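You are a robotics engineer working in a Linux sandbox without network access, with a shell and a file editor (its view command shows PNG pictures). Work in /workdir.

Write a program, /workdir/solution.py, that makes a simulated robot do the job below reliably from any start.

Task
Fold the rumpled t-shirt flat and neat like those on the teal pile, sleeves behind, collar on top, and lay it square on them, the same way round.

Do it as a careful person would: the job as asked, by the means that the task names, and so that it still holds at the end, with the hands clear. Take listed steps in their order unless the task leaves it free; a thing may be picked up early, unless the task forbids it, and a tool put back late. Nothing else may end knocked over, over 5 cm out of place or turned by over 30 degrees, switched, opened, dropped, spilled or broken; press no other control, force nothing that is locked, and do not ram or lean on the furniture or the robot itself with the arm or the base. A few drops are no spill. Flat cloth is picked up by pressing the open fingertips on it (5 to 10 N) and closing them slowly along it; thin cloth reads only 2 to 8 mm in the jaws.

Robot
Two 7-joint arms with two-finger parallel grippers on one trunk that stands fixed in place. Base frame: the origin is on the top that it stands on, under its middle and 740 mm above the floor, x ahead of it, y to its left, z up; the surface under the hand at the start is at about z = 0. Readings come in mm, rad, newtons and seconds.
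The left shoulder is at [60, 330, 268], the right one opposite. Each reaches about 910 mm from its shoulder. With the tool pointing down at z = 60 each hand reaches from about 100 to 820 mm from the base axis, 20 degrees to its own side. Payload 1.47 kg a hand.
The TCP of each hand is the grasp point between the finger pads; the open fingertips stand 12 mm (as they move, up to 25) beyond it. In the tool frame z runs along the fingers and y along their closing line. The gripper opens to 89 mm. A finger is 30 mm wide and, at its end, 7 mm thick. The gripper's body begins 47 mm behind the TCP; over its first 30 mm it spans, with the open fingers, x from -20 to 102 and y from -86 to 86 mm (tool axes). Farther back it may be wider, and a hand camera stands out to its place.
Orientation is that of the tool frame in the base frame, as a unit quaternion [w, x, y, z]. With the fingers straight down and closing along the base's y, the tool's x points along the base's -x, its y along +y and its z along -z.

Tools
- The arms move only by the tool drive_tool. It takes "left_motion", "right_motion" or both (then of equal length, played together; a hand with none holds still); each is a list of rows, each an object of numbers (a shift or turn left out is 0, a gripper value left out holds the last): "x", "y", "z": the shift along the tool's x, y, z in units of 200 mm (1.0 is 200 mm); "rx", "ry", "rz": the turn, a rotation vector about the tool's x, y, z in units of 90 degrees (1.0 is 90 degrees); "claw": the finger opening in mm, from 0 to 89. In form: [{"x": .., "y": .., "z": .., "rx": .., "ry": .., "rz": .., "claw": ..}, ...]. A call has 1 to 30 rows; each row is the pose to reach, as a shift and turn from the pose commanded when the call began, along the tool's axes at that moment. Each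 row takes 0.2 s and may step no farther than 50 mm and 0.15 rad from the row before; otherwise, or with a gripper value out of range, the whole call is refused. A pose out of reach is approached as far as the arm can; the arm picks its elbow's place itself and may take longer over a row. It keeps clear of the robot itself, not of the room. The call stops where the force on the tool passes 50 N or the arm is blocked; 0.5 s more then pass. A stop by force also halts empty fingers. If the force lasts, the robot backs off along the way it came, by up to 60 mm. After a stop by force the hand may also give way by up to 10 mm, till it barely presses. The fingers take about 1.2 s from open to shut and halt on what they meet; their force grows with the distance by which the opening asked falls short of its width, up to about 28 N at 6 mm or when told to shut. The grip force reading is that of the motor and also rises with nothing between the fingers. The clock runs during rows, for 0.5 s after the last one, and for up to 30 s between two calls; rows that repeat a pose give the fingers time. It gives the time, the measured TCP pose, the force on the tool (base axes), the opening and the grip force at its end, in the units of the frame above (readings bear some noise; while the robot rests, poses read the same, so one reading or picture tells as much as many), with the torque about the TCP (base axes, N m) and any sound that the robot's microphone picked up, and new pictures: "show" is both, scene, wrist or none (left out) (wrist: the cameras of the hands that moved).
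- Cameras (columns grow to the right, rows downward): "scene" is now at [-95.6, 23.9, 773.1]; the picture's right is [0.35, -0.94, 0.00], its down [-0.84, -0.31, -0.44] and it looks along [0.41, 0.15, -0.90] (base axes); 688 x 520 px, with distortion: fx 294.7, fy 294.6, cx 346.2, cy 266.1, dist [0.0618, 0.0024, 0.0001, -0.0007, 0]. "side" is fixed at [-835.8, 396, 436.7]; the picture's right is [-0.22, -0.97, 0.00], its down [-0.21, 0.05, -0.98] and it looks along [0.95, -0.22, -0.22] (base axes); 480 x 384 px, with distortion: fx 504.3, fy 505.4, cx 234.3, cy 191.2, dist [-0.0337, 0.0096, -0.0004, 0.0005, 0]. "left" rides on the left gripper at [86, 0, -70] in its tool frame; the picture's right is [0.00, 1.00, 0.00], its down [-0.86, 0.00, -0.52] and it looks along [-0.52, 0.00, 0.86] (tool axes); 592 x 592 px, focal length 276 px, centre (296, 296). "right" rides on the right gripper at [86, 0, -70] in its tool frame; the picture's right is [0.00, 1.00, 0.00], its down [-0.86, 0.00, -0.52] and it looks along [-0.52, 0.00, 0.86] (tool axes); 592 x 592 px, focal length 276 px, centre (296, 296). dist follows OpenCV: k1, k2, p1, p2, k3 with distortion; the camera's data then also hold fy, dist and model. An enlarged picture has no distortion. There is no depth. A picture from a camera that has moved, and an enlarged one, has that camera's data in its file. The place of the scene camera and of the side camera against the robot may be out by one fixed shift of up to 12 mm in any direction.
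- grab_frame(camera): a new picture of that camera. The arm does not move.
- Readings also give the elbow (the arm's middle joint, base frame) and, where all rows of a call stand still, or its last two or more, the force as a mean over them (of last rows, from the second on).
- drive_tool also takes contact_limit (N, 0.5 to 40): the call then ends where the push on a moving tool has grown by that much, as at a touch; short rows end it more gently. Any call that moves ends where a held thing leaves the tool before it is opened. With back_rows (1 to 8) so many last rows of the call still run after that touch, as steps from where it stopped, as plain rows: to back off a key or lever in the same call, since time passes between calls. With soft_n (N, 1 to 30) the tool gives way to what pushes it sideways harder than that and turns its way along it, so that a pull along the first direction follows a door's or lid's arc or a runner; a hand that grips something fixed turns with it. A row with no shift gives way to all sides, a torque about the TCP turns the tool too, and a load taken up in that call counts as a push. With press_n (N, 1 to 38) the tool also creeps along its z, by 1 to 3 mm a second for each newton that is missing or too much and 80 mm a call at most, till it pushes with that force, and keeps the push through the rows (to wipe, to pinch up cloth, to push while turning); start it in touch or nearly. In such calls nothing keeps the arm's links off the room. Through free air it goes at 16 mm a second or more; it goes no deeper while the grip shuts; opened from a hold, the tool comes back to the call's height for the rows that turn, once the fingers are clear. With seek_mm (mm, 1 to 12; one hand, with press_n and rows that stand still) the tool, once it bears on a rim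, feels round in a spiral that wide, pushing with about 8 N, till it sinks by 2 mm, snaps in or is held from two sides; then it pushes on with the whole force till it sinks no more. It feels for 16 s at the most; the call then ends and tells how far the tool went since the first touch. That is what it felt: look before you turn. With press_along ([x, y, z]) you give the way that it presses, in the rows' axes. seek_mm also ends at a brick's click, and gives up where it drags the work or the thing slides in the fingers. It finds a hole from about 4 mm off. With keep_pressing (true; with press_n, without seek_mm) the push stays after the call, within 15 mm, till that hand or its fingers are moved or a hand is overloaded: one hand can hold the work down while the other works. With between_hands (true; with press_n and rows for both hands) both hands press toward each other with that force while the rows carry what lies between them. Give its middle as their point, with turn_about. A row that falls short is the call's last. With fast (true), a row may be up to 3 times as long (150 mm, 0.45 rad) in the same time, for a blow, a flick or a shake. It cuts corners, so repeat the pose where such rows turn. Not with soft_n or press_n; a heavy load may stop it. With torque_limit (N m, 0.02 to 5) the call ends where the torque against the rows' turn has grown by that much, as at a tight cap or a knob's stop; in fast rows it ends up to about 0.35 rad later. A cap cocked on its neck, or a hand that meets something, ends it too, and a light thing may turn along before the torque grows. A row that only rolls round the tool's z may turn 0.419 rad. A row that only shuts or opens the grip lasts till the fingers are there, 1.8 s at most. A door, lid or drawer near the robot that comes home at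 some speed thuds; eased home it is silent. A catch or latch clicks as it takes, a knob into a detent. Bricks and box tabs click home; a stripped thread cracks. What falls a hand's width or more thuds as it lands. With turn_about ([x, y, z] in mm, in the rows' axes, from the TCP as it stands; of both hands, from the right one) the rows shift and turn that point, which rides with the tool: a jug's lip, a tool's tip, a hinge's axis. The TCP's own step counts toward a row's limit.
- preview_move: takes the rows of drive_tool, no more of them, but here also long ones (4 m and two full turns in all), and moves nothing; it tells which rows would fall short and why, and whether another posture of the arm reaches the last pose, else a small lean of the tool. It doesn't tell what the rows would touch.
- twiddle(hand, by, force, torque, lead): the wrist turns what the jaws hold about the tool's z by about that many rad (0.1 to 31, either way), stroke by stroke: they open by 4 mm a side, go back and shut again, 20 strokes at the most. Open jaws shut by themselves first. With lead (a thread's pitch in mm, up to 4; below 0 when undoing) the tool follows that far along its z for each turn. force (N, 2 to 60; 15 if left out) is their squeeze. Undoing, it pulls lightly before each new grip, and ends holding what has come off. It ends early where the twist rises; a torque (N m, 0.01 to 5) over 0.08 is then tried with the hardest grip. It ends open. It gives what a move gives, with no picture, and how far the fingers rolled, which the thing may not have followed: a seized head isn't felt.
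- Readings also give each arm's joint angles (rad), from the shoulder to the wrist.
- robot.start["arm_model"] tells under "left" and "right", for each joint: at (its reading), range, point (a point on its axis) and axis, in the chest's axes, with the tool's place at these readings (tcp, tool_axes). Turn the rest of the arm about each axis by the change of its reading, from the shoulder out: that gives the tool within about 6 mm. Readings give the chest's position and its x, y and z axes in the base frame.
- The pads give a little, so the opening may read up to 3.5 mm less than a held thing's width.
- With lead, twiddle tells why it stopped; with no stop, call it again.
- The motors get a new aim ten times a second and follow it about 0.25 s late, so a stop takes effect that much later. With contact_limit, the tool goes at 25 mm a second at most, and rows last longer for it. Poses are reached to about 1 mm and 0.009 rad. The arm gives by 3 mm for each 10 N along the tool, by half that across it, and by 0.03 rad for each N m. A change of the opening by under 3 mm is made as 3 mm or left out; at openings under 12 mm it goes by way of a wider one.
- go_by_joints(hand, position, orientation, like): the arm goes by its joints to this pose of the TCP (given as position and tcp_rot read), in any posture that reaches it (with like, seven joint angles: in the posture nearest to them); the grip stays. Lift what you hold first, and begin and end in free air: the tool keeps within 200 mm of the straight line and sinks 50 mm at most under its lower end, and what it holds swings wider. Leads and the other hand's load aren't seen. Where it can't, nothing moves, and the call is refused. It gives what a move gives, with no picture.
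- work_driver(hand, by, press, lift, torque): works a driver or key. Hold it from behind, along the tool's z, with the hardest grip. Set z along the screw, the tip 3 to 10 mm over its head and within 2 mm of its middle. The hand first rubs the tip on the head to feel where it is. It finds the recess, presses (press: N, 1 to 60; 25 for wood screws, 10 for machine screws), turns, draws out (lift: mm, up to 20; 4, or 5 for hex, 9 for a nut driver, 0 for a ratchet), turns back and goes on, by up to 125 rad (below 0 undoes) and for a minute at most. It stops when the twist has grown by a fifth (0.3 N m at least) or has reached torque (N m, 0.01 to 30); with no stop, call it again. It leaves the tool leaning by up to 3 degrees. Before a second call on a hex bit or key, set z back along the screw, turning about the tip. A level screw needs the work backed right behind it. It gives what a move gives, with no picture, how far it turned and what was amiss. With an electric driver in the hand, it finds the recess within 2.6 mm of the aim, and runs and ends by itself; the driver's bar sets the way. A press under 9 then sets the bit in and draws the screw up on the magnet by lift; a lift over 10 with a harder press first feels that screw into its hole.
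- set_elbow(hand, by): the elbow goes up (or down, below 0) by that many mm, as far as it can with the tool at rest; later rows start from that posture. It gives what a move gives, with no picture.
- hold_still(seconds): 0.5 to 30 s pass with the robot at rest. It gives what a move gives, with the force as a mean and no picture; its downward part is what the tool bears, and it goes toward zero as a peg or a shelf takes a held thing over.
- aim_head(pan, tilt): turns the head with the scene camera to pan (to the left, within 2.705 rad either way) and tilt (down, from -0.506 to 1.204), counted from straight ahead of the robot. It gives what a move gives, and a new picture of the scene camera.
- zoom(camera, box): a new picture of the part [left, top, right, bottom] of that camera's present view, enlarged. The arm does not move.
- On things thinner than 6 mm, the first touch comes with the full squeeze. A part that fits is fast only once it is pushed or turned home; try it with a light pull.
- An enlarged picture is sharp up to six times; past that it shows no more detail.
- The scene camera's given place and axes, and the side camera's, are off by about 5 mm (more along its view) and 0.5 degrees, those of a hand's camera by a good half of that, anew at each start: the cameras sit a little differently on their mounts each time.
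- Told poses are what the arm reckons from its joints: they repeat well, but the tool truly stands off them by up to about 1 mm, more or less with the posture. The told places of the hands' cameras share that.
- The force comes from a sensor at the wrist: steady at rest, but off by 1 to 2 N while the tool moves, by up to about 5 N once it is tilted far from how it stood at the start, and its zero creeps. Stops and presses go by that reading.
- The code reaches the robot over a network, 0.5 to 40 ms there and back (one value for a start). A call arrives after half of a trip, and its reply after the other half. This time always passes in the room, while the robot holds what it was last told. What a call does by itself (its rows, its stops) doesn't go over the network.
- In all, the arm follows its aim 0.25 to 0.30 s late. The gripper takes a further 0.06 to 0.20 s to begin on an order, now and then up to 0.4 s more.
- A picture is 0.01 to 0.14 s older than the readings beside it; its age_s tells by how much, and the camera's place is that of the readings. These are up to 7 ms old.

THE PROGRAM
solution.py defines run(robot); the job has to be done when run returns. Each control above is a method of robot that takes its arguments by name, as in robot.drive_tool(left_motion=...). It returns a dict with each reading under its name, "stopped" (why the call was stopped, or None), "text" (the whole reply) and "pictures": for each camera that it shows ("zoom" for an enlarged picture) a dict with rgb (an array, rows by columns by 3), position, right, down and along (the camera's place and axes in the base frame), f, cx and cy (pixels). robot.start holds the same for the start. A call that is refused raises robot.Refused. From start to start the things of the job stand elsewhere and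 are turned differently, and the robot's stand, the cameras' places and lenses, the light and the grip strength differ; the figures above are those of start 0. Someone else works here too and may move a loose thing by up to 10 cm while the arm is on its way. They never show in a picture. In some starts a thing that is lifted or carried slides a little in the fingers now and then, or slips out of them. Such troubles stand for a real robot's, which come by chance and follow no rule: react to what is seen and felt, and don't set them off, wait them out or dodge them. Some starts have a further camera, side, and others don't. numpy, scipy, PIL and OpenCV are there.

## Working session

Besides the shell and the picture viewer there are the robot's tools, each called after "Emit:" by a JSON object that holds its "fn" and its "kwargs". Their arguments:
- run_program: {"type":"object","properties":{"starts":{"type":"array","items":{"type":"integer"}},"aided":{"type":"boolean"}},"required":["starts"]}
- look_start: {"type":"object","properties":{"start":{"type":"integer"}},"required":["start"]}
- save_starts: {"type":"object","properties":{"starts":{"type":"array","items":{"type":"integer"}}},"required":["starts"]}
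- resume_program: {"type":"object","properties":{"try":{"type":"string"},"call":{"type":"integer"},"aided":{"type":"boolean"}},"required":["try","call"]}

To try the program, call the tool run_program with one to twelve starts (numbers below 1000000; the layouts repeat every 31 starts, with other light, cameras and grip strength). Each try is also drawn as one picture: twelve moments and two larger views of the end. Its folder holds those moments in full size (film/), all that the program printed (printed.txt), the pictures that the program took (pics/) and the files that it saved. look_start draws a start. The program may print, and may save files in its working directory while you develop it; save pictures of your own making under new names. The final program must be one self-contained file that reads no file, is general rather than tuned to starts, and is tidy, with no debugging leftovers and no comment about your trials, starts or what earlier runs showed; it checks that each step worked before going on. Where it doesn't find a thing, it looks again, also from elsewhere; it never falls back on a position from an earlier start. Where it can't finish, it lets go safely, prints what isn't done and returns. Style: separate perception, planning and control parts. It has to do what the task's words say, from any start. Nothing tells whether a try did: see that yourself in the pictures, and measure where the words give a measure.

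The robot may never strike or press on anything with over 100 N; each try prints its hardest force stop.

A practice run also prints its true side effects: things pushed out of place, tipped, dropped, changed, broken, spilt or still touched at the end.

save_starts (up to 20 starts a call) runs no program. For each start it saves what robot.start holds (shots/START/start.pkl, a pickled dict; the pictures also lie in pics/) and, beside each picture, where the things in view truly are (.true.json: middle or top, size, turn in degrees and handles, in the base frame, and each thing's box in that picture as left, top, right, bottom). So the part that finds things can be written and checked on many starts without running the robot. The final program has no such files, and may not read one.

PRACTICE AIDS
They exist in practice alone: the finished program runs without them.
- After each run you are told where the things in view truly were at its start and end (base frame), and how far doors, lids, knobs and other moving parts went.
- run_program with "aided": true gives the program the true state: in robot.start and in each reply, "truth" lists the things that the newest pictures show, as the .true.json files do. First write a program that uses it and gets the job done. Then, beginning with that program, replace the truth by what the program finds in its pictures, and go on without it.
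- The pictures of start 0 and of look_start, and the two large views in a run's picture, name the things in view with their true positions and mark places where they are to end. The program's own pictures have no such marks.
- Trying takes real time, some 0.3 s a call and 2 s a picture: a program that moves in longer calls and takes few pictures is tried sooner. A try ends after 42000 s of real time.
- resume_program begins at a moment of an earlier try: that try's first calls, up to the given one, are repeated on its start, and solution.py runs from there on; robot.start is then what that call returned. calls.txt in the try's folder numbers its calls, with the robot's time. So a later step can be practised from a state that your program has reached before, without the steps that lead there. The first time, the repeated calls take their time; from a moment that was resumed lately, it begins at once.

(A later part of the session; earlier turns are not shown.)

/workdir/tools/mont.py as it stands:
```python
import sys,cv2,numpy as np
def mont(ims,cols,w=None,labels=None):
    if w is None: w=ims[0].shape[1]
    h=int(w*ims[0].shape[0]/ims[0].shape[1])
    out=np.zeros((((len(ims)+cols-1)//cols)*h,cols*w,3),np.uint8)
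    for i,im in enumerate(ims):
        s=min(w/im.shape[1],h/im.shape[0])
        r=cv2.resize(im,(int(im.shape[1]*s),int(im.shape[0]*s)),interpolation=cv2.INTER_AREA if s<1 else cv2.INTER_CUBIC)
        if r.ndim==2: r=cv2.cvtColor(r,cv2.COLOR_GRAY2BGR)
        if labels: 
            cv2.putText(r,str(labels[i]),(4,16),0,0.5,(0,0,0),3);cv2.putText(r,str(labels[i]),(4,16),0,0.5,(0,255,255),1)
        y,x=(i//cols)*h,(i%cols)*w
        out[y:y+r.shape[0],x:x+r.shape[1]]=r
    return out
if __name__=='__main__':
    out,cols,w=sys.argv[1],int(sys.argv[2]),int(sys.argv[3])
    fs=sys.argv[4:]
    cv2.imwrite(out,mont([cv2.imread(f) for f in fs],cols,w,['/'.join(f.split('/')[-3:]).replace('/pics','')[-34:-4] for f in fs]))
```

```bash
cd /workdir; cat src/c_arms.py
```

```text
# ================================================================ planning: the arms

FINGERTIP = 25          # from the TCP to the tips of the shut fingers
ROOM_X = (-180, 625)    # the arms keep between these, clear of the walls
SAFE_GAP = 20           # least clearance of a planned move
ROLLS = np.arange(-60, 61, 15)
PITCHES = np.arange(-45, 46, 15)
LEANS = np.array(list(itertools.product(ROLLS, PITCHES)), float)

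# The mast of the head and its foot, as balls.
MAST = np.array([(-150 * f, 0, 780 * f) for f in np.linspace(0, 0.9, 14)]
                + [(x, 0, 70) for x in (30, 55, 80)])
MAST_RADIUS = 27

# The balls that stand for an arm, from its column to its fingertips.
HAND_BALLS = np.array([(0, 0, -247, 40), (0, 0, -200, 40), (0, 0, -155, 40), (0, 0, -110, 42),
                       (0, 25, -75, 28), (0, -25, -75, 28), (86, 0, -85, 24), (55, 0, -110, 18),
                       (-45, 0, -120, 22), (0, 30, -28, 20), (0, -30, -28, 20), (0, 0, 5, 16)], float)
RADII = np.r_[[60] * 4, [50] * 2, [52] * 4, [48] * 2, [45] * 5, [40] * 2, HAND_BALLS[:, 3]]
TRUNK, LIMB, HAND = slice(0, 8), slice(6, None), slice(17, None)


def tool_axes(heading, roll, pitch, flip):
    """Tool orientations whose fingers close across the heading.

    Roll swings the fingertips to the left of the heading, pitch swings them against
    it; the camera lies along the heading, or opposite if flipped.
    """
    angles = np.stack(np.broadcast_arrays(heading, roll, pitch), -1)
    down = np.diag([-1.0, 1, -1] if flip else [1.0, -1, -1])
    return Rotation.from_euler("ZXY", angles, degrees=True).as_matrix() @ down


class Arm:
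    """Kinematics and shape of one arm; every method takes a batch of postures."""

    def __init__(self, start, hand):
        model, chest = start["arm_model"][hand], np.array(start["chest position"], float)
        self.zero, self.limits = np.array(model["at"]), np.array(model["range"])
        self.points, self.axes = np.array(model["point"]) + chest, unit(model["axis"])
        self.tcp = np.array(model["tcp"]) + chest
        self.tool = Rotation.from_matrix(np.array(model["tool_axes"]).T).as_matrix()
        self.skews = [np.cross(np.eye(3), axis) for axis in self.axes]
        self.shoulder = self.points[0]
        self.to_elbow = np.sign(self.axes[4] @ (self.points[3] - self.points[4]))
        self.roll_sense = -np.sign(self.axes[6] @ self.tool[:, 2])

    def forward(self, q):
        """TCP, tool axes, and the point and axis of each joint."""
        turn, shift = np.broadcast_to(np.eye(3), (len(q), 3, 3)), np.zeros((len(q), 3))
        points, axes = [], []
        for i, skew in enumerate(self.skews):
            points.append(turn @ self.points[i] + shift)
            axes.append(turn @ self.axes[i])
            angle = (q[:, i] - self.zero[i])[:, None, None]
            turn = turn @ (np.eye(3) + np.sin(angle) * skew + (1 - np.cos(angle)) * (skew @ skew))
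            shift = points[-1] - turn @ self.points[i]
        return turn @ self.tcp + shift, turn @ self.tool, np.stack(points, 1), np.stack(axes, 1)

    def solve(self, tcp, tool, q, steps, elbow_up):
        """Joint angles that reach the poses from q, and by how far they miss.

        Without elbow_up the joints take the least motion, as the robot's own do.
        """
        spare = np.broadcast_to(0.03 * elbow_up * np.eye(7)[2][:, None], (len(q), 7, 1))
        for _ in range(steps):
            at, axes, points, joints = self.forward(q)
            twist = 0.5 * np.cross(axes, tool, axis=1).sum(2)
            error = np.concatenate([(tcp - at) / 300, twist, -0.03 * q[:, 2:3]], 1)
            jacobian = np.concatenate([np.cross(joints, at[:, None] - points) / 300, joints, spare], 2)
            step = np.linalg.solve(jacobian @ jacobian.transpose(0, 2, 1) + 1e-4 * np.eye(7),
                                   jacobian @ error[..., None])[..., 0]
            step *= np.minimum(1, 0.4 / (np.abs(step).max(1, keepdims=True) + 1e-9))
            q = np.clip(q + step, self.limits[:, 0] + 0.05, self.limits[:, 1] - 0.05)
        at, axes = self.forward(q)[:2]
        return q, norm(tcp - at) + 200 * np.linalg.norm(tool - axes, axis=(1, 2))

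    def reach(self, tcp, tool, wrist=None):
        """Elbow-up postures; wrist is the camera's heading counted from the arm's own."""
        bearing = heading_of(tcp - 200 * tool[:, :, 2] - self.shoulder)
        if wrist is None:
            wrist = wrap(heading_of(tool[:, :, 0]) - bearing)
        q = np.tile(vec(0, -0.2, 0, 1.9, 0, 1.4, 0), (len(tcp), 1))
        q[:, 0] = np.radians(bearing) * np.sign(self.axes[0, 2])
        q[:, 6] = np.radians(wrist) * self.roll_sense
        return self.solve(tcp, tool, q, 14, True)

    def balls(self, q):
        tcp, tool, points, axes = self.forward(q)
        shoulder, wrist, elbow = points[:, 0], points[:, 4], (points[:, 2] + points[:, 3]) / 2
        centres = ([shoulder * (1, 1, f) for f in (0.15, 0.4, 0.65, 0.9)]
                   + [shoulder + axes[:, 1] * d for d in (-35, 35)]
                   + [shoulder + (points[:, 2] - shoulder) * f for f in (0.25, 0.5, 0.75, 1)]
                   + [elbow + axes[:, 3] * d for d in (-55, 55)]
                   + [wrist + axes[:, 4] * self.to_elbow * d for d in (300, 240, 180, 120, 60)]
                   + [wrist + axes[:, 5] * d for d in (-30, 30)]
                   + [tcp + tool @ ball[:3] for ball in HAND_BALLS])
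        return np.stack(centres, 1)


def own_gap(balls):
    """Clearance of an arm from the mast, its own trunk, the walls and the table."""
    mast = norm(balls[:, LIMB, None] - MAST) - RADII[LIMB, None] - MAST_RADIUS
    trunk = norm(balls[:, HAND, None] - balls[:, None, TRUNK]) - RADII[HAND, None] - RADII[TRUNK]
    walls = np.minimum(balls[..., 0] - ROOM_X[0], ROOM_X[1] - balls[..., 0]) - RADII
    table = (balls[..., 2] - RADII)[:, 6:-3] + 10
    return np.min([mast.min((1, 2)), trunk.min((1, 2)), walls.min(1), table.min(1)], 0)


def mutual_gaps(left, right):
    """Clearance between each posture of one arm and each of the other."""
    a, b = (balls.reshape(-1, 3).astype(np.float32) for balls in (left, right))
    squares = (a * a).sum(1)[:, None] + (b * b).sum(1) - 2 * a @ b.T
    apart = np.sqrt(np.maximum(squares, 0)) - np.tile(RADII, len(right)).astype(np.float32)
    apart = apart.reshape(len(left), len(RADII), -1) - RADII[:, None].astype(np.float32)
    return apart.min(1).reshape(len(left), len(right), -1).min(2)


@dataclass
class Way:
    """Where the fingertips of a hand are to go, and how the tool may lean there.

    Roll and pitch are (least, best, most); the fingers close across the heading.
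    """
    tip: np.ndarray
    heading: float
    roll: tuple = (-60, 0, 60)
    pitch: tuple = (-45, 0, 45)


@dataclass
class Plan:
    """For each stop of a route the hands' (TCP, tool axes); the first joint angles."""
    poses: list
    joints: dict
    flips: dict


def fill_in(route):
    """The route with stops added between distant ones, and where its own stops lie."""
    filled, marks = [route[0]], [0]
    for before, stop in zip(route, route[1:]):
        parts = max(int(max(norm(stop[h].tip - before[h].tip) / 130,
                            abs(stop[h].heading - before[h].heading) / 30)) + 1 for h in stop)
        for f in np.arange(1, parts) / parts:
            filled.append({h: Way(*(np.add(a, np.subtract(b, a) * f) for a, b in
                                    zip(vars(before[h]).values(), vars(stop[h]).values())))
                           for h in stop})
        filled.append(stop)
        marks.append(len(filled) - 1)
    return filled, marks


def rows_between(start, goal):
    """Poses in steps small enough for one row each, alike in number for both hands."""
    turns = {h: Rotation.from_matrix(start[h][1].T @ goal[h][1]).as_rotvec() for h in goal}
    count = max(int(max(norm(goal[h][0] - start[h][0]) / 47, norm(turns[h]) / 0.14)) + 1 for h in goal)
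    return [{h: (start[h][0] + (goal[h][0] - start[h][0]) * f,
                 start[h][1] @ Rotation.from_rotvec(turns[h] * f).as_matrix()) for h in goal}
            for f in np.arange(1, count + 1) / count]


def crowding(gap):
    """The cost of coming this near to something."""
    return np.where(gap < SAFE_GAP, 1e4, (np.maximum(60 - gap, 0) / 10) ** 2)


class Postures:
    """Chooses how the tools lean along a route, so that the arms reach and stay clear."""

    def __init__(self, start):
        self.arms = {h: Arm(start, h) for h in HANDS}

    def options(self, hand, ways, flip):
        """For each way and each lean: its cost, pose, joint angles and balls."""
        arm = self.arms[hand]
        tips, headings = np.array([w.tip for w in ways]), np.array([w.heading for w in ways])
        ranges = np.array([(w.roll, w.pitch) for w in ways], float)[:, None]
        allowed = ((LEANS > ranges[..., 0] - 7.6) & (LEANS < ranges[..., 2] + 7.6)).all(2)
        way, lean = np.nonzero(allowed)
        tool = tool_axes(headings[way], *LEANS[lean].T, flip)
        tcp = tips[way] - FINGERTIP * tool[:, :, 2]
        wrist = headings + 180 * flip - heading_of(tips - arm.shoulder)
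        q, miss = arm.reach(tcp, tool, (wrist + wrap(wrist[0]) - wrist[0])[way])
        balls = arm.balls(q)
        off_axis = norm((balls[:, HAND][:, :2].mean(1) - arm.shoulder)[:, :2]) - 70
        awkward = np.maximum(0.45 - q[:, 5], 0) * 15 + np.maximum(0.5 - q[:, 3], 0) * 20
        leaning = ((LEANS[lean] - ranges[way, 0, :, 1]) / (30, 15)) ** 2
        cost = crowding(np.minimum(own_gap(balls), off_axis)) + awkward + leaning.sum(1)
        good = (miss < 1) & (cost < 1e4)
        return [tuple(a[good & (way == k)] for a in (lean, cost, tcp, tool, q, balls))
                for k in range(len(ways))]

    def leans(self, route, options, idle):
        """The cheapest sequence of leans for the moving hands: (cost, choices)."""
        hands = list(route[0])
        grid = (len(ROLLS), len(PITCHES)) * len(hands)
        totals = []
        for k in range(len(route)):
            leans, costs, _, _, _, balls = zip(*(options[h][k] for h in hands))
            cost = np.full((len(LEANS),) * len(hands), 1e5)
            if len(hands) == 2:
                cost[np.ix_(*leans)] = costs[0][:, None] + costs[1] + crowding(mutual_gaps(*balls))
            else:
                cost[leans[0]] = costs[0] + crowding(mutual_gaps(balls[0], idle)[:, 0])
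            cost = cost.reshape(grid)
            if totals:
                best = totals[-1]
                for axis in range(len(grid)):
                    shape = [5 if a == axis else 1 for a in range(len(grid))]
                    best = ndimage.grey_erosion(best, structure=-vec(4, 1, 0, 1, 4).reshape(shape),
                                                mode="constant", cval=1e5)
                cost = cost + best
            if cost.min() >= 1e4:
                return np.inf, None
            totals.append(cost)
        cells, chosen, change = np.moveaxis(np.indices(grid), 0, -1), [], 0
        for total in totals[::-1]:
            cell = np.unravel_index(np.argmin(total + change), grid)
            steps = np.abs(cells - cell)
            change = np.where(steps.max(-1) > 2, 1e5, (steps ** 2).sum(-1))
            chosen.append({h: cell[2 * i] * len(PITCHES) + cell[2 * i + 1] for i, h in enumerate(hands)})
        return totals[-1].min(), chosen[::-1]

    def clearance(self, poses, joints):
        """Follow the poses from these joint angles as the robot would: the least gap."""
        now = {h: [a[0] for a in self.arms[h].forward(joints[h][None])[:2]] for h in poses[0]}
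        trace = {h: [joints[h]] for h in HANDS}
        for goal in poses:
            for row in rows_between(now, goal):
                for h in HANDS:
                    q = trace[h][-1][None]
                    if h in row:
                        q, miss = self.arms[h].solve(row[h][0][None], row[h][1][None], q, 3, False)
                        if miss[0] > 3:
                            return -np.inf
                    trace[h].append(q[0])
            now = goal
        left, right = (self.arms[h].balls(np.array(trace[h][1:])) for h in HANDS)
        apart = norm(left[:, :, None] - right[:, None]) - RADII[:, None] - RADII
        return min(apart.min(), own_gap(left).min(), own_gap(right).min())

    def plan(self, route, joints, flips=None):
        """A checked plan for a route, or None.

        With flips the hands go on from the given joint angles with their grip as it is.
        Without, they may start in any posture, and joints only tells of an idle arm.
        """
        route, marks = fill_in(route)
        hands = list(route[0])
        idle = OTHER[hands[0]]
        idle_balls = self.arms[idle].balls(joints[idle][None])
        options = {(h, flip): self.options(h, [stop[h] for stop in route], flip)
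                   for h in hands for flip in ([flips[h]] if flips else (0, 1))}
        options = {key: value for key, value in options.items() if all(len(o[0]) for o in value)}
        found = []
        for keys in itertools.product(*([key for key in options if key[0] == h] for h in hands)):
            cost, chosen = self.leans(route, {key[0]: options[key] for key in keys}, idle_balls)
            if chosen:
                found.append((cost, keys, chosen))
        for _, keys, chosen in sorted(found, key=lambda f: f[0]):
            picks = [{key[0]: [a[options[key][k][0] == leans[key[0]]][0] for a in options[key][k][2:5]]
                      for key in keys} for k, leans in enumerate(chosen)]
            poses = [{h: tuple(pick[h][:2]) for h in hands} for pick in picks]
            first = joints if flips else {**joints, **{h: picks[0][h][2] for h in hands}}
            if self.clearance(poses, first) >= SAFE_GAP - 5:
                legs = [poses[a + 1:b + 1] for a, b in zip([-1] + marks, marks)]
                return Plan(legs, first, dict(keys))
        return None
```

```bash
cd /workdir; cat sim/mock.py; cat sim/ctl.py
```

```text
"""Local stand-in for the robot: own cloth model, own kinematics, crude pictures."""
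import numpy as np, cv2, pickle, json, sys, os, copy
from scipy.spatial.transform import Rotation as Rot
sys.path[:0]=['/workdir/sim','/workdir/tools']
from cloth import Cloth
from geo import project
from mont import mont
_g={}; exec(open('/workdir/exp/lib0.py').read(),_g); exec(open('/workdir/exp/kin.py').read(),_g)
Kin,q2R,R2q,Rz,Ry,V=[_g[k] for k in('Kin','q2R','R2q','Rz','Ry','V')]
HANDS=('left','right')
EDGE={**{i:500 for i in range(31)},**{i:650 for i in(0,1,7,19,26)},**{i:450 for i in(3,4,5,6,12,14,18,22)},21:480,20:400}
YMID={**{i:-150 for i in range(31)},0:180,1:0,2:100,3:-50,4:50,7:60,8:-200,9:-200,11:190,13:190,15:-200,18:-170,19:-60,20:180,22:-100,23:-200,26:170,28:10,30:190,5:-90,6:-100,10:-100,12:-150,14:-150,16:-100,17:-100,21:-120,24:-100,25:-100,27:-150,29:-120}
class Refused(Exception): pass
def tipz(w): return np.interp(w,[0,40,60,89],[25,24,21,12])
def rv(R): return cv2.Rodrigues(R)[0].ravel()
def vr(w): return cv2.Rodrigues(np.asarray(w,float))[0]
def segdist(a,b,c,d):
    t=np.linspace(0,1,9)[:,None]; return np.linalg.norm((a+(b-a)*t)[:,None]-(c+(d-c)*t)[None],axis=2).min()
class Hand: pass
class Mock:
    Refused=Refused
    def __init__(s,start=0,film=None,aided=False,state=None,slips=0,**ck):
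        s.rng=np.random.default_rng(start); L=s.L=start%31; s.aided=aided; s.slips=slips
        st=pickle.load(open(f'/workdir/shots/{L}/start.pkl','rb')); s.st=st
        tr=json.load(open(f'/workdir/shots/{L}/pics/000_scene.true.json'))['things']
        for c in ('left','right','side'):
            f=f'/workdir/shots/{L}/pics/000_{c}.true.json'
            if os.path.exists(f): tr+=json.load(open(f))['things']
        pl=[t for t in tr if t['name'].startswith('folded')]; pl=max(pl,key=lambda t:t['centre'][2]) if pl else dict(centre=[130,500,31],yaw=90)
        s.pile=V(*pl['centre'][:2],0); s.pileR=Rz(pl['yaw']); s.sh0=[t for t in tr if t['name']=='teal t-shirt'][0]
        s.edge=EDGE[L]; s.ymid=YMID[L]; s.c=Cloth(**ck); s.c.K[10]=s.edge; s.t=0.; s.still=0; s.head=list(st['head pan, tilt']); s.h={}; s.warned=set()
        for h in HANDS:
            H=s.h[h]=Hand(); H.k=Kin(st,h); H.q=np.array(st[h+'_joint angles']); H.p,H.R=H.k.fk(H.q)[:2]; H.cp,H.cR=H.p.copy(),H.R.copy()
            H.w=H.wt=88.8; H.weff=88.8; H.held=None; H.trap=None; H.wstop=0; H.F=np.zeros(3); H.press=False; H.lift=0.; H.name=h
        s.film=[]; s.filmdt=film; s.nextf=0; s.tag=''; s.calls=0; s.lost=None
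        if state is None: s.crumple()
        else: s.c.X[:]=state(s.c) if callable(state) else state; s.c.P[:]=s.c.X
        s.t=0.; s.start=s.reply(cams=('scene','left','right')); s.start['arm_model']=st['arm_model']
    def crumple(s):
        c=s.c; f=f'/workdir/sim/cache/cr{int(s.rng.integers(12))}_{c.n}.npy'; os.makedirs('/workdir/sim/cache',exist_ok=True)
        if not os.path.exists(f):
            e=c.K[10]; c.K[10]=1e4; i=c.at(s.rng.uniform(-120,120),s.rng.uniform(60,330)); c.W[i]=0
            if s.rng.random()<.5: c.X[:,0]*=-1; c.P[:]=c.X
            for u,n in((V(0,0,250),170),(V(*s.rng.normal(0,40,2),-250),150)):
                c.U[i,:3]=u*c.dt
                for k in range(n): c.run(20)
            c.W[:]=1
            for k in range(200): c.run(20)
            np.save(f,c.X); c.K[10]=e
        X=np.load(f); X[:,:2]-=X[:,:2].mean(0); X[:,:3]=X[:,:3]@Rz(s.rng.uniform(0,360)).T; X[:,:2]+=s.sh0['centre'][:2]
        for k in range(60):
            d=(X[:,:3]-s.pile)@s.pileR
            if not((abs(d[:,0])<98)&(abs(d[:,1])<118)).any() and X[:,0].max()<s.edge: break
            X[:,1]+=4*np.sign(s.sh0['centre'][1]-s.pile[1]); X[:,0]-=4*(X[:,0].max()>=s.edge)
        c.X[:]=X; c.P[:]=X
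    def warn(s,key,msg):
        if (key,s.calls) not in s.warned: s.warned.add((key,s.calls)); print(f'   MOCK t={s.t:.1f} {msg}')
    def ground(s,p):
        d=(p-s.pile)@s.pileR
        return 42. if abs(d[0])<97 and abs(d[1])<117 else (0. if p[0]<s.edge else -500.)
    def box(s,k,c0,c1,R,half,mu,r):
        B=s.c.BX[8*k:8*k+8]; B[0,:3]=c0; B[1:4,:3]=R.T; B[4,:3]=half; B[5,:3]=(c1-c0)/20; B[6,:3]=[(np.linalg.norm(half)+r+1)**2,mu,r]
    def tick(s,goal):
        c=s.c; X=c.X[:,:3]; k=1; act=False; s.box(0,s.pile+V(0,0,10),s.pile+V(0,0,10),s.pileR,V(89,109,26),0.6,8.0)
        for h,H in s.h.items():
            p0,R0,w0,e0=H.p,H.R,H.w,H.weff; gp,gR=goal.get(h,(H.cp,H.cR))
            H.w=w0+np.clip(max(H.wt,H.wstop)-w0,-.75,.75)
            H.ap=getattr(H,'ap',p0); H.ap=H.ap+(gp-H.ap)*0.09; H.R=R0@vr(rv(R0.T@gR)*0.09); H.p=H.ap.copy(); R=H.R
            tips=[H.p+R@V(x,y*(H.w/2+3.5),tipz(H.w)) for x in(-15,15) for y in(-1,1)]
            gap=min(t[2]-s.ground(t)-3 for t in tips)
            if H.press: H.lift+=np.clip(-gap-H.lift,-.25,5)
            else: H.lift=max(0,-gap) if H.lift>=0 else min(H.lift,-gap) if False else max(0,-gap)
            H.p=H.p+V(0,0,H.lift); H.F=V(0,0,7. if H.press else max(0,-gap)*3.3); gap+=H.lift
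            if H.F[2]>25: s.warn(h+'F',f'{h} presses {H.F[2]:.0f} N')
            if np.abs(X-H.p).max(1).min()>110 and H.held is None: H.weff=H.w; H.trap=None; continue
            if np.abs(H.p-p0).max()>.01 or np.abs(R-R0).max()>1e-4 or H.w!=w0: act=True
            Lc=(X-p0)@R0; tz=tipz(w0)
            if H.held is not None:
                if H.w>=H.wa and H.w>w0 or (H.w==H.wt and H.w>12 and H.w>H.wstop+1): s.drop(H)
                else:
                    f=np.clip(H.w/H.wa,.55,1); H.weff=H.wa*f; c.U[H.held,:3]=((H.loc*[1,f,1])@R.T+H.p-X[H.held])/20
            else:
                H.weff=H.w; closing=H.w<w0 and H.wt<20
                if H.trap is not None and (gap>5 or not closing): c.W[H.trap]=1; H.trap=None
                if gap<5 and H.trap is None and (closing or H.w==w0):
                    H.trap=np.nonzero((abs(Lc[:,0])<17)&(abs(abs(Lc[:,1])-w0/2-3.5)<5)&(Lc[:,2]>tz-14)&(Lc[:,2]<tz+25)&(c.W>0))[0]; c.W[H.trap]=0; H.ts=np.sign(Lc[H.trap,1])
                if H.trap is not None:
                    u=(H.p-p0)+H.ts[:,None]*R[:,1]*(H.w-w0)/2; u[:,2]=0; c.U[H.trap,:3]=u/20
                if closing:
                    m=(abs(Lc[:,0])<17)&(abs(Lc[:,1])<w0/2+1)&(Lc[:,2]>-28)&(Lc[:,2]<tz+1+3*(gap<5))
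                    if gap<5: c.P[m&(c.W>0),2]-=np.maximum(0,1-(Lc[m&(c.W>0),1]/(w0/2))**2).astype(np.float32)*0.03
                    if m.sum()>1:
                        q=Lc[m][:,[0,2]]; col=(np.linalg.norm(q[:,None]-q[None],axis=2)<3.6).sum(1); n=np.percentile(col,90)
                        if H.w<=n*5.0+5:
                            if H.trap is not None: c.W[H.trap]=1; m[H.trap]=True; H.trap=None
                            H.held=np.nonzero(m)[0]; H.loc=Lc[H.held]; H.wa=H.w; H.wstop=min(1.3+0.13*m.sum(),H.w); c.W[H.held]=0; c.U[H.held]=0
            for y in(-1,1):
                cut=0 if gap>14 else 0
                top=-30; a=p0+R0@V(0,y*(e0/2+3.5),(tz+top)/2); b=H.p+R@V(0,y*(H.weff/2+3.5),(tipz(H.w)+top)/2)
                s.box(k,a,b,R,V(14,2.5,(tipz(H.w)-top)/2-1),0.4,3.2); k+=1
            s.box(k,p0+R0@V(0,0,-100),H.p+R@V(0,0,-100),R,V(16,50,55),0.3,6.); k+=1
        c.nb=k; A,B=s.h['left'],s.h['right']
        if A.held is not None and B.held is not None and round(s.t*100)%5==0: s.tension=s.pull(A,B)
        if A.held is not None and B.held is not None:
            T=getattr(s,'tension',0); u=(B.p-A.p)/np.linalg.norm(B.p-A.p); A.F=A.F+u*T; B.F=B.F-u*T
            if T>24: s.warn('slip','overstretched, slips'); s.drop(A); s.lost='left'; s.tension=0
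        else: s.tension=0
        for H in (A,B):
            if H.held is not None and H.p[2]>120 and s.slips and s.rng.random()<s.slips*0.01: s.warn('slip',H.name+' slips by chance'); s.drop(H); s.lost=H.name
        if act or s.still<25:
            X0=X.copy(); c.run(20); s.still=0 if act or np.percentile(np.abs(X-X0).max(1),99)>0.04 else s.still+1
        s.t+=0.01
        if s.filmdt and s.t>=s.nextf and s.still<25: s.nextf=s.t+s.filmdt; s.shot()
    def pull(s,A,B):
        c=s.c; best=0
        a,b=c.R[A.held,:2][:,None],c.R[B.held,:2][None]; g=np.linalg.norm(a-b,axis=2)
        for sx in(-1,1):
            pit=np.array([163*sx,247.])
            for u,v in((a,b),(b,a)):
                via=(u[...,0]*sx>170)&((pit-u)[...,0]*(v-u)[...,1]*sx>(pit-u)[...,1]*(v-u)[...,0]*sx)&(v[...,1]<240)
                g=np.where(via,np.linalg.norm(u-pit,axis=2)+np.linalg.norm(v-pit,axis=2),g)
        d=np.linalg.norm(c.X[A.held,:3][:,None]-c.X[B.held,:3][None],axis=2)
        return max(0,np.percentile(d-g,97))*0.8
    def drop(s,H): s.c.W[H.held]=1; H.held=None; H.wstop=0; s.still=0
    def links(s,H):
        p,R,P,A=H.k.fk(H.q); w=H.p-H.R[:,2]*150
        return [(V(*P[0][:2],0),P[0],55),(P[0],P[2],48),(P[2],P[3],48),(P[3],P[4],42),(P[4],P[6],42),(w,H.p-H.R[:,2]*95,42),(H.p+H.R@V(0,-35,-75),H.p+H.R@V(0,35,-75),28),(H.p+H.R@V(60,0,-100),H.p+H.R@V(88,0,-80),16),(H.p+H.R@V(-45,0,-130),H.p+H.R@V(-45,0,-100),20)]
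    def check(s):
        Ls={h:s.links(H) for h,H in s.h.items()}
        d=min(segdist(a[0],a[1],b[0],b[1])-a[2]-b[2] for a in Ls['left'] for b in Ls['right'])
        if d<5: s.warn('arms',f'arms too near {d:.0f}')
        for h,H in s.h.items():
            x=min(l[1][0] for l in Ls[h][1:3])
            if s.edge<600 and x<-85: s.warn(h+'elbow',f'{h} elbow back {x:.0f}')
            d=min(segdist(a[0],a[1],V(0,0,0),V(-150,0,780))-a[2]-25 for a in Ls[h][2:])
            if d<5: s.warn(h+'pole',f'{h} near pole {d:.0f}')
            d=min(segdist(a[0],a[1],*Ls[h][0][:2])-a[2]-55 for a in Ls[h][4:])
            if d<5: s.warn(h+'base',f'{h} near own base {d:.0f}')
            for l in Ls[h][4:]:
                for e in l[:2]:
                    if e[2]-l[2]<s.ground(e): s.warn(h+'low',f'{h} body on ground at {e.round()}')
                    if s.edge>600 and e[0]+l[2]>(590 if e[2]<330 else 640): s.warn(h+'wall',f'{h} at wall {e.round()}')
    def solve(s,H,p,R,note=None):
        q,e=H.k.ik(p,R,H.q,it=25,swivel=H.q[2]*0.9)
        if e>2 and note is not None: note.append(f'{H.name} hand out of reach by {e:.0f}'); s.warn(H.name+'reach',f'{H.name} out of reach {e:.0f} at {p.round()} q={q.round(2)}')
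        H.q=q; return (p,R) if e<=2 else H.k.fk(q)[:2]
    def glide(s,goal,n):
        a={h:(s.h[h].cp,s.h[h].cR,rv(s.h[h].cR.T@goal[h][1])) for h in goal}
        for i in range(1,n+1):
            for h in goal: s.h[h].cp=a[h][0]+(goal[h][0]-a[h][0])*i/n; s.h[h].cR=a[h][1]@vr(a[h][2]*i/n)
            s.tick({})
    def drive_tool(s,left_motion=None,right_motion=None,show='none',press_n=None,contact_limit=None,fast=False):
        s.calls+=1; M={h:m for h,m in zip(HANDS,(left_motion,right_motion)) if m}; n={len(m) for m in M.values()}
        if len(n)!=1 or not 0<min(n)<=30: raise Refused('row counts')
        json.dumps(M); G={}; note=[]; stopped=None; s.lost=None; f=3 if fast else 1
        for h,m in M.items():
            H=s.h[h]; G[h]=[]; pp,pR=H.cp,H.cR
            for i,r in enumerate(m):
                p=H.cp+H.cR@V(*[r.get(k,0) for k in'xyz'])*200; R=H.cR@vr(V(*[r.get(k,0) for k in('rx','ry','rz')])*np.pi/2); w=rv(pR.T@R)
                roll=np.linalg.norm(p-pp)<.5 and np.hypot(w[0],w[1])<.005
                if np.linalg.norm(p-pp)>50.01*f or np.linalg.norm(w)>(0.419 if roll else 0.1501)*f or not 0<=r.get('claw',0)<=89: raise Refused(f'row {i+1} steps farther than a row can')
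                G[h].append((p,R,r.get('claw'),np.linalg.norm(p-pp)<.01 and np.linalg.norm(w)<1e-4,np.linalg.norm(p-pp))); pp,pR=p,R
            H.press=bool(press_n)
        for i in range(min(n)):
            goal={}; k=20; F0={h:s.h[h].F.copy() for h in G}
            for h in G:
                H=s.h[h]; p,R,cl,only,d=G[h][i]; q0=H.q; goal[h]=s.solve(H,p,R,note); k=max(k,int(np.abs(H.q-q0).max()/0.012),int(d/.25) if contact_limit else 0)
                if cl is not None:
                    H.wt=cl
                    if only: k=max(k,min(180,int(abs(max(cl,H.wstop)-H.w)/.75)+15))
            s.glide(goal,k); s.check()
            if s.lost: stopped=f'stopped in row {i+1} ({s.lost} hand): the held thing left the tool'; break
            if contact_limit and any(np.linalg.norm(s.h[h].F)>contact_limit for h in G): stopped='stopped: contact limit'; break
        for _ in range(50): s.tick({})
        for h in G:
            H=s.h[h]
            if H.press: H.press=False; H.cp=H.p-V(0,0,2); H.ap=H.cp.copy()
        r=s.reply(cams={'scene':['scene'],'wrist':list(M),'both':['scene',*M]}.get(show,())); r['stopped']=stopped; r['text']='\n'.join(note); return r
    def go_by_joints(s,hand,position,orientation,like=None):
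        s.calls+=1; H=s.h[hand]; q,e=H.k.ik(V(*position),q2R(orientation),like,swivel=like[2] if like else 0)
        if e>2: raise Refused('no posture')
        q0=H.q; n=int(np.abs(q-q0).max()/0.22)+2
        for i in range(1,n+1): H.q=q0+(q-q0)*i/n; s.glide({hand:H.k.fk(H.q)[:2]},20); s.check()
        for _ in range(50): s.tick({})
        return s.reply()
    def hold_still(s,seconds):
        for _ in range(int(seconds*100)): s.tick({})
        return s.reply()
    def aim_head(s,pan,tilt):
        if abs(pan)>2.705 or not -.506<=tilt<=1.204: raise Refused('head')
        s.head=[pan,tilt]; s.hold_still(0.7); return s.reply(cams=['scene'])
    def grab_frame(s,camera): return s.reply(cams=[camera])
    def zoom(s,camera,box):
        c=s.cam(camera); k=688/(box[2]-box[0]); c.pop('dist',None); c.update(f=c['f']*k,cx=(c['cx']-box[0])*k,cy=(c['cy']-box[1])*k,size=(688,int((box[3]-box[1])*k))); c.pop('fy',None)
        r=s.reply(); r['pictures']={'zoom':s.render(c)}; return r
    def cam(s,n):
        if n=='scene':
            c={k:v for k,v in s.st['pictures']['scene'].items() if k!='rgb'}; R=Rz(np.degrees(s.head[0]))@Ry(np.degrees(s.head[1]))
            c.update(position=V(-160,0,857.2)+R@V(105.8,0,25.1),right=-R[:,1],down=-R[:,2],along=R[:,0],size=(688,520)); c.pop('dist',None); c['dist']=[0,0,0,0,0]; return c
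        H=s.h[n]; a=np.radians(31.2)
        return dict(position=H.p+H.R@V(86,0,-70),right=H.R[:,1],down=H.R@V(-np.cos(a),0,-np.sin(a)),along=H.R@V(-np.sin(a),0,np.cos(a)),f=276.,cx=296.,cy=296.,size=(592,592),own=n)
    def reply(s,cams=()):
        r={'stopped':None,'text':'','t':round(s.t,1),'chest position':s.st['chest position'],'chest axes':s.st['chest axes'],'head pan, tilt':list(s.head)}
        for h,H in s.h.items():
            r.update({h+'_position':H.p.round(1).tolist(),h+'_tcp_rot':R2q(H.R),h+'_contact_force':(H.F+s.rng.normal(0,.25,3)).round(1).tolist(),h+'_opening':round(float(H.w),1),h+'_finger_force':0.,h+'_joint angles':H.q.round(3).tolist(),h+'_elbow':H.k.fk(H.q)[2][3].round(1).tolist()})
        r['pictures']={n:s.render(s.cam(n)) for n in cams}
        if s.aided and cams: r['truth']=[s.truth()]
        return r
    def pt(s,a,l): return s.c.X[s.c.at(a,l),:3].astype(float)
    def truth(s):
        X=s.c.X[:,:3]
        return dict(name='teal t-shirt',centre=X.mean(0).round().tolist(),own_corners=[s.pt(*p).round().tolist() for p in((-160,0),(160,0),(263,297),(-263,297))],neck=s.pt(0,397).round().tolist(),top_z=round(float(X[:,2].max())),lies_open=0)
    def render(s,cam,debug=False):
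        W,Hh=cam.pop('size'); own=cam.pop('own',None); c=s.c; o=np.array(cam['position'],float); al=np.array(cam['along'])
        u,v=np.meshgrid((np.arange(0,W,2,dtype=np.float32)+1-cam['cx'])/cam['f'],(np.arange(0,Hh,2,dtype=np.float32)+1-cam['cy'])/cam['f'])
        d=[u*cam['right'][i]+v*cam['down'][i]+al[i] for i in range(3)]; t=np.where(d[2]<-1e-3,-o[2]/np.minimum(d[2],-1e-3),1e5); x,y=o[0]+t*d[0],o[1]+t*d[1]
        im=np.empty(u.shape+(3,),np.uint8); im[:]=(128,124,112); on=(x<s.edge)&(x>s.edge-700); im[on&(y>s.ymid)]=(95,120,85); im[on&(y<=s.ymid)]=(110,110,110)
        m=on&(abs(y-s.ymid)<600); im[m]=(1+.08*np.sin(x[m]/9))[:,None]*[150,110,60]; im=cv2.resize(im,(W,Hh))
        X=c.X[:,:3].astype(float); T=c.tri; N=np.cross(X[T[:,1]]-X[T[:,0]],X[T[:,2]]-X[T[:,0]]); N/=np.linalg.norm(N,axis=1)[:,None]+1e-9; ctr=X[T].mean(1)
        front=((o-ctr)*N).sum(1)>0; N*=np.where(front,1,-1)[:,None]; r=c.R[T].mean(1); col=np.tile(V(22,112,115),(len(T),1))
        if debug: col[~front]=(60,90,170); col[abs(r[:,0])>165]+=(110,30,0); col[r[:,1]<10]=(240,240,240); col[(r[:,1]>375)&(abs(r[:,0])<60)]=(230,60,60)
        col[front&(np.hypot(r[:,0],r[:,1]-272)<29)]=(215,175,45); col[front&(abs(r[:,0])<12)&(abs(r[:,1]-230)<14)]=(205,205,200)
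        col*=(0.72+0.28*(N@V(-.4,.3,.87)))[:,None]
        if debug: col*=(0.75+0.25*np.clip(ctr[:,2]/30,0,1.3))[:,None]
        polys=[X[T]]; cols=[col]; dep=[(ctr-o)@al]
        def quads(Q,colr,bias=0):
            Q=np.array(Q,float)
            for ix in([0,1,2],[0,2,3]): polys.append(Q[:,ix]); cols.append(np.broadcast_to(np.array(colr,float),(len(Q),3))); dep.append((Q.mean(1)-o)@al+bias)
        def cuboid(p,R,h,colr):
            sg=np.array([(-1,-1),(1,-1),(1,1),(-1,1)]); quads([(np.insert(sg,k,e,axis=1)*h)@R.T+p for k in range(3) for e in(-1,1)],colr)
        gx,gy=np.meshgrid(np.linspace(-94.5,94.5,22),np.linspace(-114.5,114.5,26),indexing='ij'); gy=gy-np.clip(1-(gx/56)**2,0,1)*15*(gy>100)*(gy-100)/14.5-np.clip(abs(gx)-56,0,99)*.36*(gy>100)*(gy-100)/14.5
        for z in(8,20,31,42):
            G=np.stack([-gx,-gy,np.full_like(gx,z)],-1)*[-1,-1,1]@s.pileR.T+s.pile; Q=np.stack([G[:-1,:-1],G[1:,:-1],G[1:,1:],G[:-1,1:]],2).reshape(-1,4,3); l=(Q.mean(1)-s.pile)@s.pileR
            cc=np.tile(V(20,100,103)*(1 if z==42 else .6),(len(Q),1)); cc[np.hypot(l[:,0],l[:,1]+25)<29]=(200,165,40); cc[(abs(l[:,0])<12)&(abs(l[:,1]+67)<14)]=(195,195,190)
            k=(z==42)|(abs(l[:,0])>75)|(abs(l[:,1])>85); quads(Q[k],cc[k],6)
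        balls=[]
        for h,H in s.h.items():
            for y in(-1,1):
                cuboid(H.p+H.R@V(0,y*(H.w/2+3.5),(tipz(H.w)-25)/2),H.R,V(13,3.5,(tipz(H.w)+25)/2),(25,25,25))
                balls+=[(H.p+H.R@(V(0,y*(H.w/2+9),-20)*(1-f)+V(0,y*35,-55)*f),10,(25,25,25)) for f in np.linspace(0,1,5)]
            if own==h: cuboid(H.p+H.R@V(0,0,-75),H.R,V(20,55,20),(170,165,160))
            for i,(a,b,r) in enumerate(s.links(H)):
                if (own==h and i>4) or (debug and i<5): continue
                balls+=[(a+(b-a)*f,r*(.4 if debug else 1),(25,25,25) if i>6 else (215,215,220)) for f in np.linspace(0,1,int(np.linalg.norm(b-a)/18)+2)]
        balls+=[(V(-140*f,0,730*f),16,(50,55,70)) for f in np.linspace(0,1,40)]*(not debug)+[(V(x,0,70),30,(25,25,30)) for x in(0,25,50)]
        Pq=np.concatenate(polys); cols=np.clip(np.concatenate(cols),0,255).tolist(); dep=np.concatenate(dep); uv=project(cam,Pq)-.5; ok=(((Pq-o)@al).min(1)>15)&(abs(uv).max((1,2))<4000); uv=np.round(np.clip(uv,-5000,5000)*8).astype(np.int32)
        bp=np.array([b[0] for b in balls]); bd=(bp-o)@al; bu=project(cam,bp); n=len(dep); ok=np.r_[ok,(bd>np.array([b[1] for b in balls])*1.2)&(abs(bu).max(1)<3000)]; alld=np.r_[dep,bd]
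        for i in np.argsort(-alld):
            if not ok[i]: continue
            if i<n: cv2.fillConvexPoly(im,uv[i],cols[i],8,3)
            else: b=balls[i-n]; cv2.circle(im,(int(bu[i-n][0]),int(bu[i-n][1])),int(cam['f']*b[1]/bd[i-n]),b[2],-1)
        cam={k:(np.asarray(v).tolist() if isinstance(v,np.ndarray) else v) for k,v in cam.items()}; cam['rgb']=im
        if not debug: cam['rgb']=cv2.add(cv2.GaussianBlur(im,(3,3),0.6),s.rng.integers(0,5,im.shape,dtype=np.uint8))
        return cam
    def view(s,eye,at,f=520,size=(400,330)):
        al=(at-eye)/np.linalg.norm(at-eye); r=np.cross(al,V(0,0,1)); r/=np.linalg.norm(r)
        return s.render(dict(position=eye,right=r,down=np.cross(al,r),along=al,f=f,cx=size[0]/2,cy=size[1]/2,size=size),True)['rgb'][...,::-1].copy()
    def shot(s,tag=None,top=False):
        X=s.c.X[:,:3]; m=(X.min(0)+X.max(0)).astype(float)/2; e=max(330,np.ptp(X,axis=0).max()*1.15)
        s.film.append((s.view(m+(V(-1,0,1500) if top else V(*getattr(s,'eye',(-900,-800,800)))),m,f=330*1480/e),f'{s.t:.1f} {tag or s.tag}'))
    def save(s,path,cols=5,w=400): cv2.imwrite(path,mont([f[0] for f in s.film],cols,w,[f[1] for f in s.film]))
    def score(s):
        X=s.c.X[:,:3].astype(float); d=(X-s.pile)@s.pileR; lo,hi=d.min(0),d.max(0); n=(s.pt(0,397)-s.pile)@s.pileR
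        return dict(x=(round(lo[0]+94.5),round(hi[0]-94.5)),y=(round(lo[1]+114.5),round(hi[1]-114.5)),z=(round(lo[2]),round(hi[2])),neck=n.round().tolist())
import numpy as np, cv2
exec(open('/workdir/exp/lib0.py').read()); exec(open('/workdir/exp/kin.py').read())
SG={'left':1,'right':-1}; OTHER={'left':'right','right':'left'}
def unit(v): v=np.asarray(v,float); return v/max(np.linalg.norm(v),1e-9)
def P3(p,z): return V(p[0],p[1],z)
def ori(yaw,lean=(0,0)):
    l=np.array(lean,float); n=np.linalg.norm(l)
    return (rot([l[1],-l[0],0],n) if n>1e-6 else np.eye(3))@down(yaw)
def azim(h,p): return np.degrees(np.arctan2(p[1]-330*SG[h],p[0]-60))
def pick_yaw(h,p,c,away=None,margin=16):
    az=azim(h,p); a=np.degrees(np.arctan2(c[1],c[0]))-90; best=None
    for k in range(-2,5):
        y=a+180*k; yc=np.clip(y,az+margin,az+360-margin); cost=abs(y-az-180)/180+abs(y-yc)/8
        if away is not None: cost-=1.5*down(y)[:2,0]@unit(away[:2])
        if best is None or cost<best[0]: best=(cost,yc)
    return best[1]
def reach_lean(h,p):
    d=np.array(p[:2])-V(60,330*SG[h]); r=np.linalg.norm(d)
    if r<255: return -d/r*min(35,np.degrees((255-r)/200))
    if r>690: return d/r*min(50,np.degrees((r-690)/170))
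    return V(0,0)
class Ctl(Bot):
    def __init__(s,robot): super().__init__(robot); s.kin={k:Kin(robot.start,k) for k in HANDS}
    def par(s,h):
        R=s.R(h); z=R[:,2]; lean=unit(z[:2])*np.degrees(np.arccos(np.clip(-z[2],-1,1))); x=(ori(0,lean)@down(0).T).T@R[:,0]
        y=np.degrees(np.arctan2(-x[1],-x[0])); az=azim(h,s.pos(h)); return np.array([az+(y-az)%360,*lean])
    def jgo(s,h,p,yaw,lean=(0,0)): goj(s,h,p,ori(yaw,lean))
    def mv(s,step=48,turn=8.0,**kw):
        goals={h:(kw[h] if isinstance(kw[h],list) else [kw[h]]) for h in HANDS if kw.get(h) is not None}
        for h in HANDS: kw.pop(h,None)
        cur={h:(s.pos(h),s.par(h)) for h in goals}; out={h:[] for h in goals}
        for k in range(max(len(g) for g in goals.values())):
            n=1; seg={}
            for h,g in goals.items():
                w=g[k] if k<len(g) else {}
                p=np.array(w.get('p',cur[h][0]),float); a=np.array([w.get('yaw',cur[h][1][0]),*w.get('lean',cur[h][1][1:])],float)
                n=max(n,w.get('n',1),int(np.ceil(np.linalg.norm(p-cur[h][0])/w.get('step',step))),int(np.ceil((abs(a[0]-cur[h][1][0])**2+np.sum((a[1:]-cur[h][1][1:])**2))**.5/turn*1.05))); seg[h]=(p,a,w.get('claw'))
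            for h,(p,a,c) in seg.items():
                for i in range(1,n+1):
                    ai=cur[h][1]+(a-cur[h][1])*i/n
                    out[h].append((cur[h][0]+(p-cur[h][0])*i/n,ori(ai[0],ai[1:]),c))
                cur[h]=(p,a)
        return s.play(out,**kw)
    def pinch(s,pts,cs,w=40,z0=0,above=80,yaws=None,leans=None):
        hs=list(pts); g={}
        for h in hs:
            p=V(*pts[h][:2],0); cur=s.pos(h); ln=(leans or {}).get(h,reach_lean(h,p))
            y=(yaws or {}).get(h) or pick_yaw(h,p,cs[h],p[:2]-pts[OTHER[h]][:2] if len(hs)==2 else None); z=ori(y,ln)[:,2]
            tip=p+V(0,0,z0+3+15*np.sin(np.radians(np.linalg.norm(ln))))-z*24
            g[h]=[dict(p=V(cur[0],cur[1],max(cur[2],above+30))),dict(p=tip+V(0,0,above),yaw=y,lean=ln,claw=w),dict(p=tip+V(0,0,4),step=35)]
        s.mv(**g)
        rows=[{'claw':float(w)}]*2+[{'claw':float(c)} for c in (w*.75,w*.5,w*.25,0)]
        s.upd(s.r.drive_tool(**{h+'_motion':rows for h in hs},press_n=7))
    def release(s,hs,w=40,up=80):
        s.claw(hs,w); s.mv(**{h:dict(p=s.pos(h)+V(0,0,up)) for h in hs})
def flat(centre,heading,face_up):
    def f(c):
        X=c.R.copy(); X[:,1]-=206; X[:,0]*=1 if face_up else -1; X[:,:3]=X[:,:3]@Rz(heading-90).T+V(*centre,2); return X
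    return f
def foldmap(X,ax,pos,sgn,zc):
    # bend everything beyond pos (direction sgn) round a roll whose axis is at height zc (below the cloth)
    d=(X[:,ax]-pos)*sgn; m=d>0; r=X[m,2]-zc; r0=np.median(r); th=np.minimum(d[m]/r0,np.pi)
    X[m,ax]=pos+sgn*(r*np.sin(th)-np.maximum(d[m]-np.pi*r0,0)); X[m,2]=zc+r*np.cos(th)
def pack(centre,heading,kind,top=215,half=88):
    def f(c):
        X=c.R.copy().astype(float); X[:,2]=0
        if kind=='a': foldmap(X,1,412-top,-1,-3.5)
        if kind!='half':
            z=X[:,2].min(); foldmap(X,0,half,1,z-3.5); m=c.R[:,0]<0; Y=X[m]; foldmap(Y,0,-half+3,-1,z-6.7); X[m]=Y
        if kind in('b','half'): foldmap(X,1,412-top,-1,X[:,2].min()-3.5)
        X[:,1]-=297 if kind!='strip' else 206; X[:,2]-=X[:,2].min(); X[:,:3]=X[:,:3]@Rz(heading-90).T+V(*centre,2); return X
    return f
```

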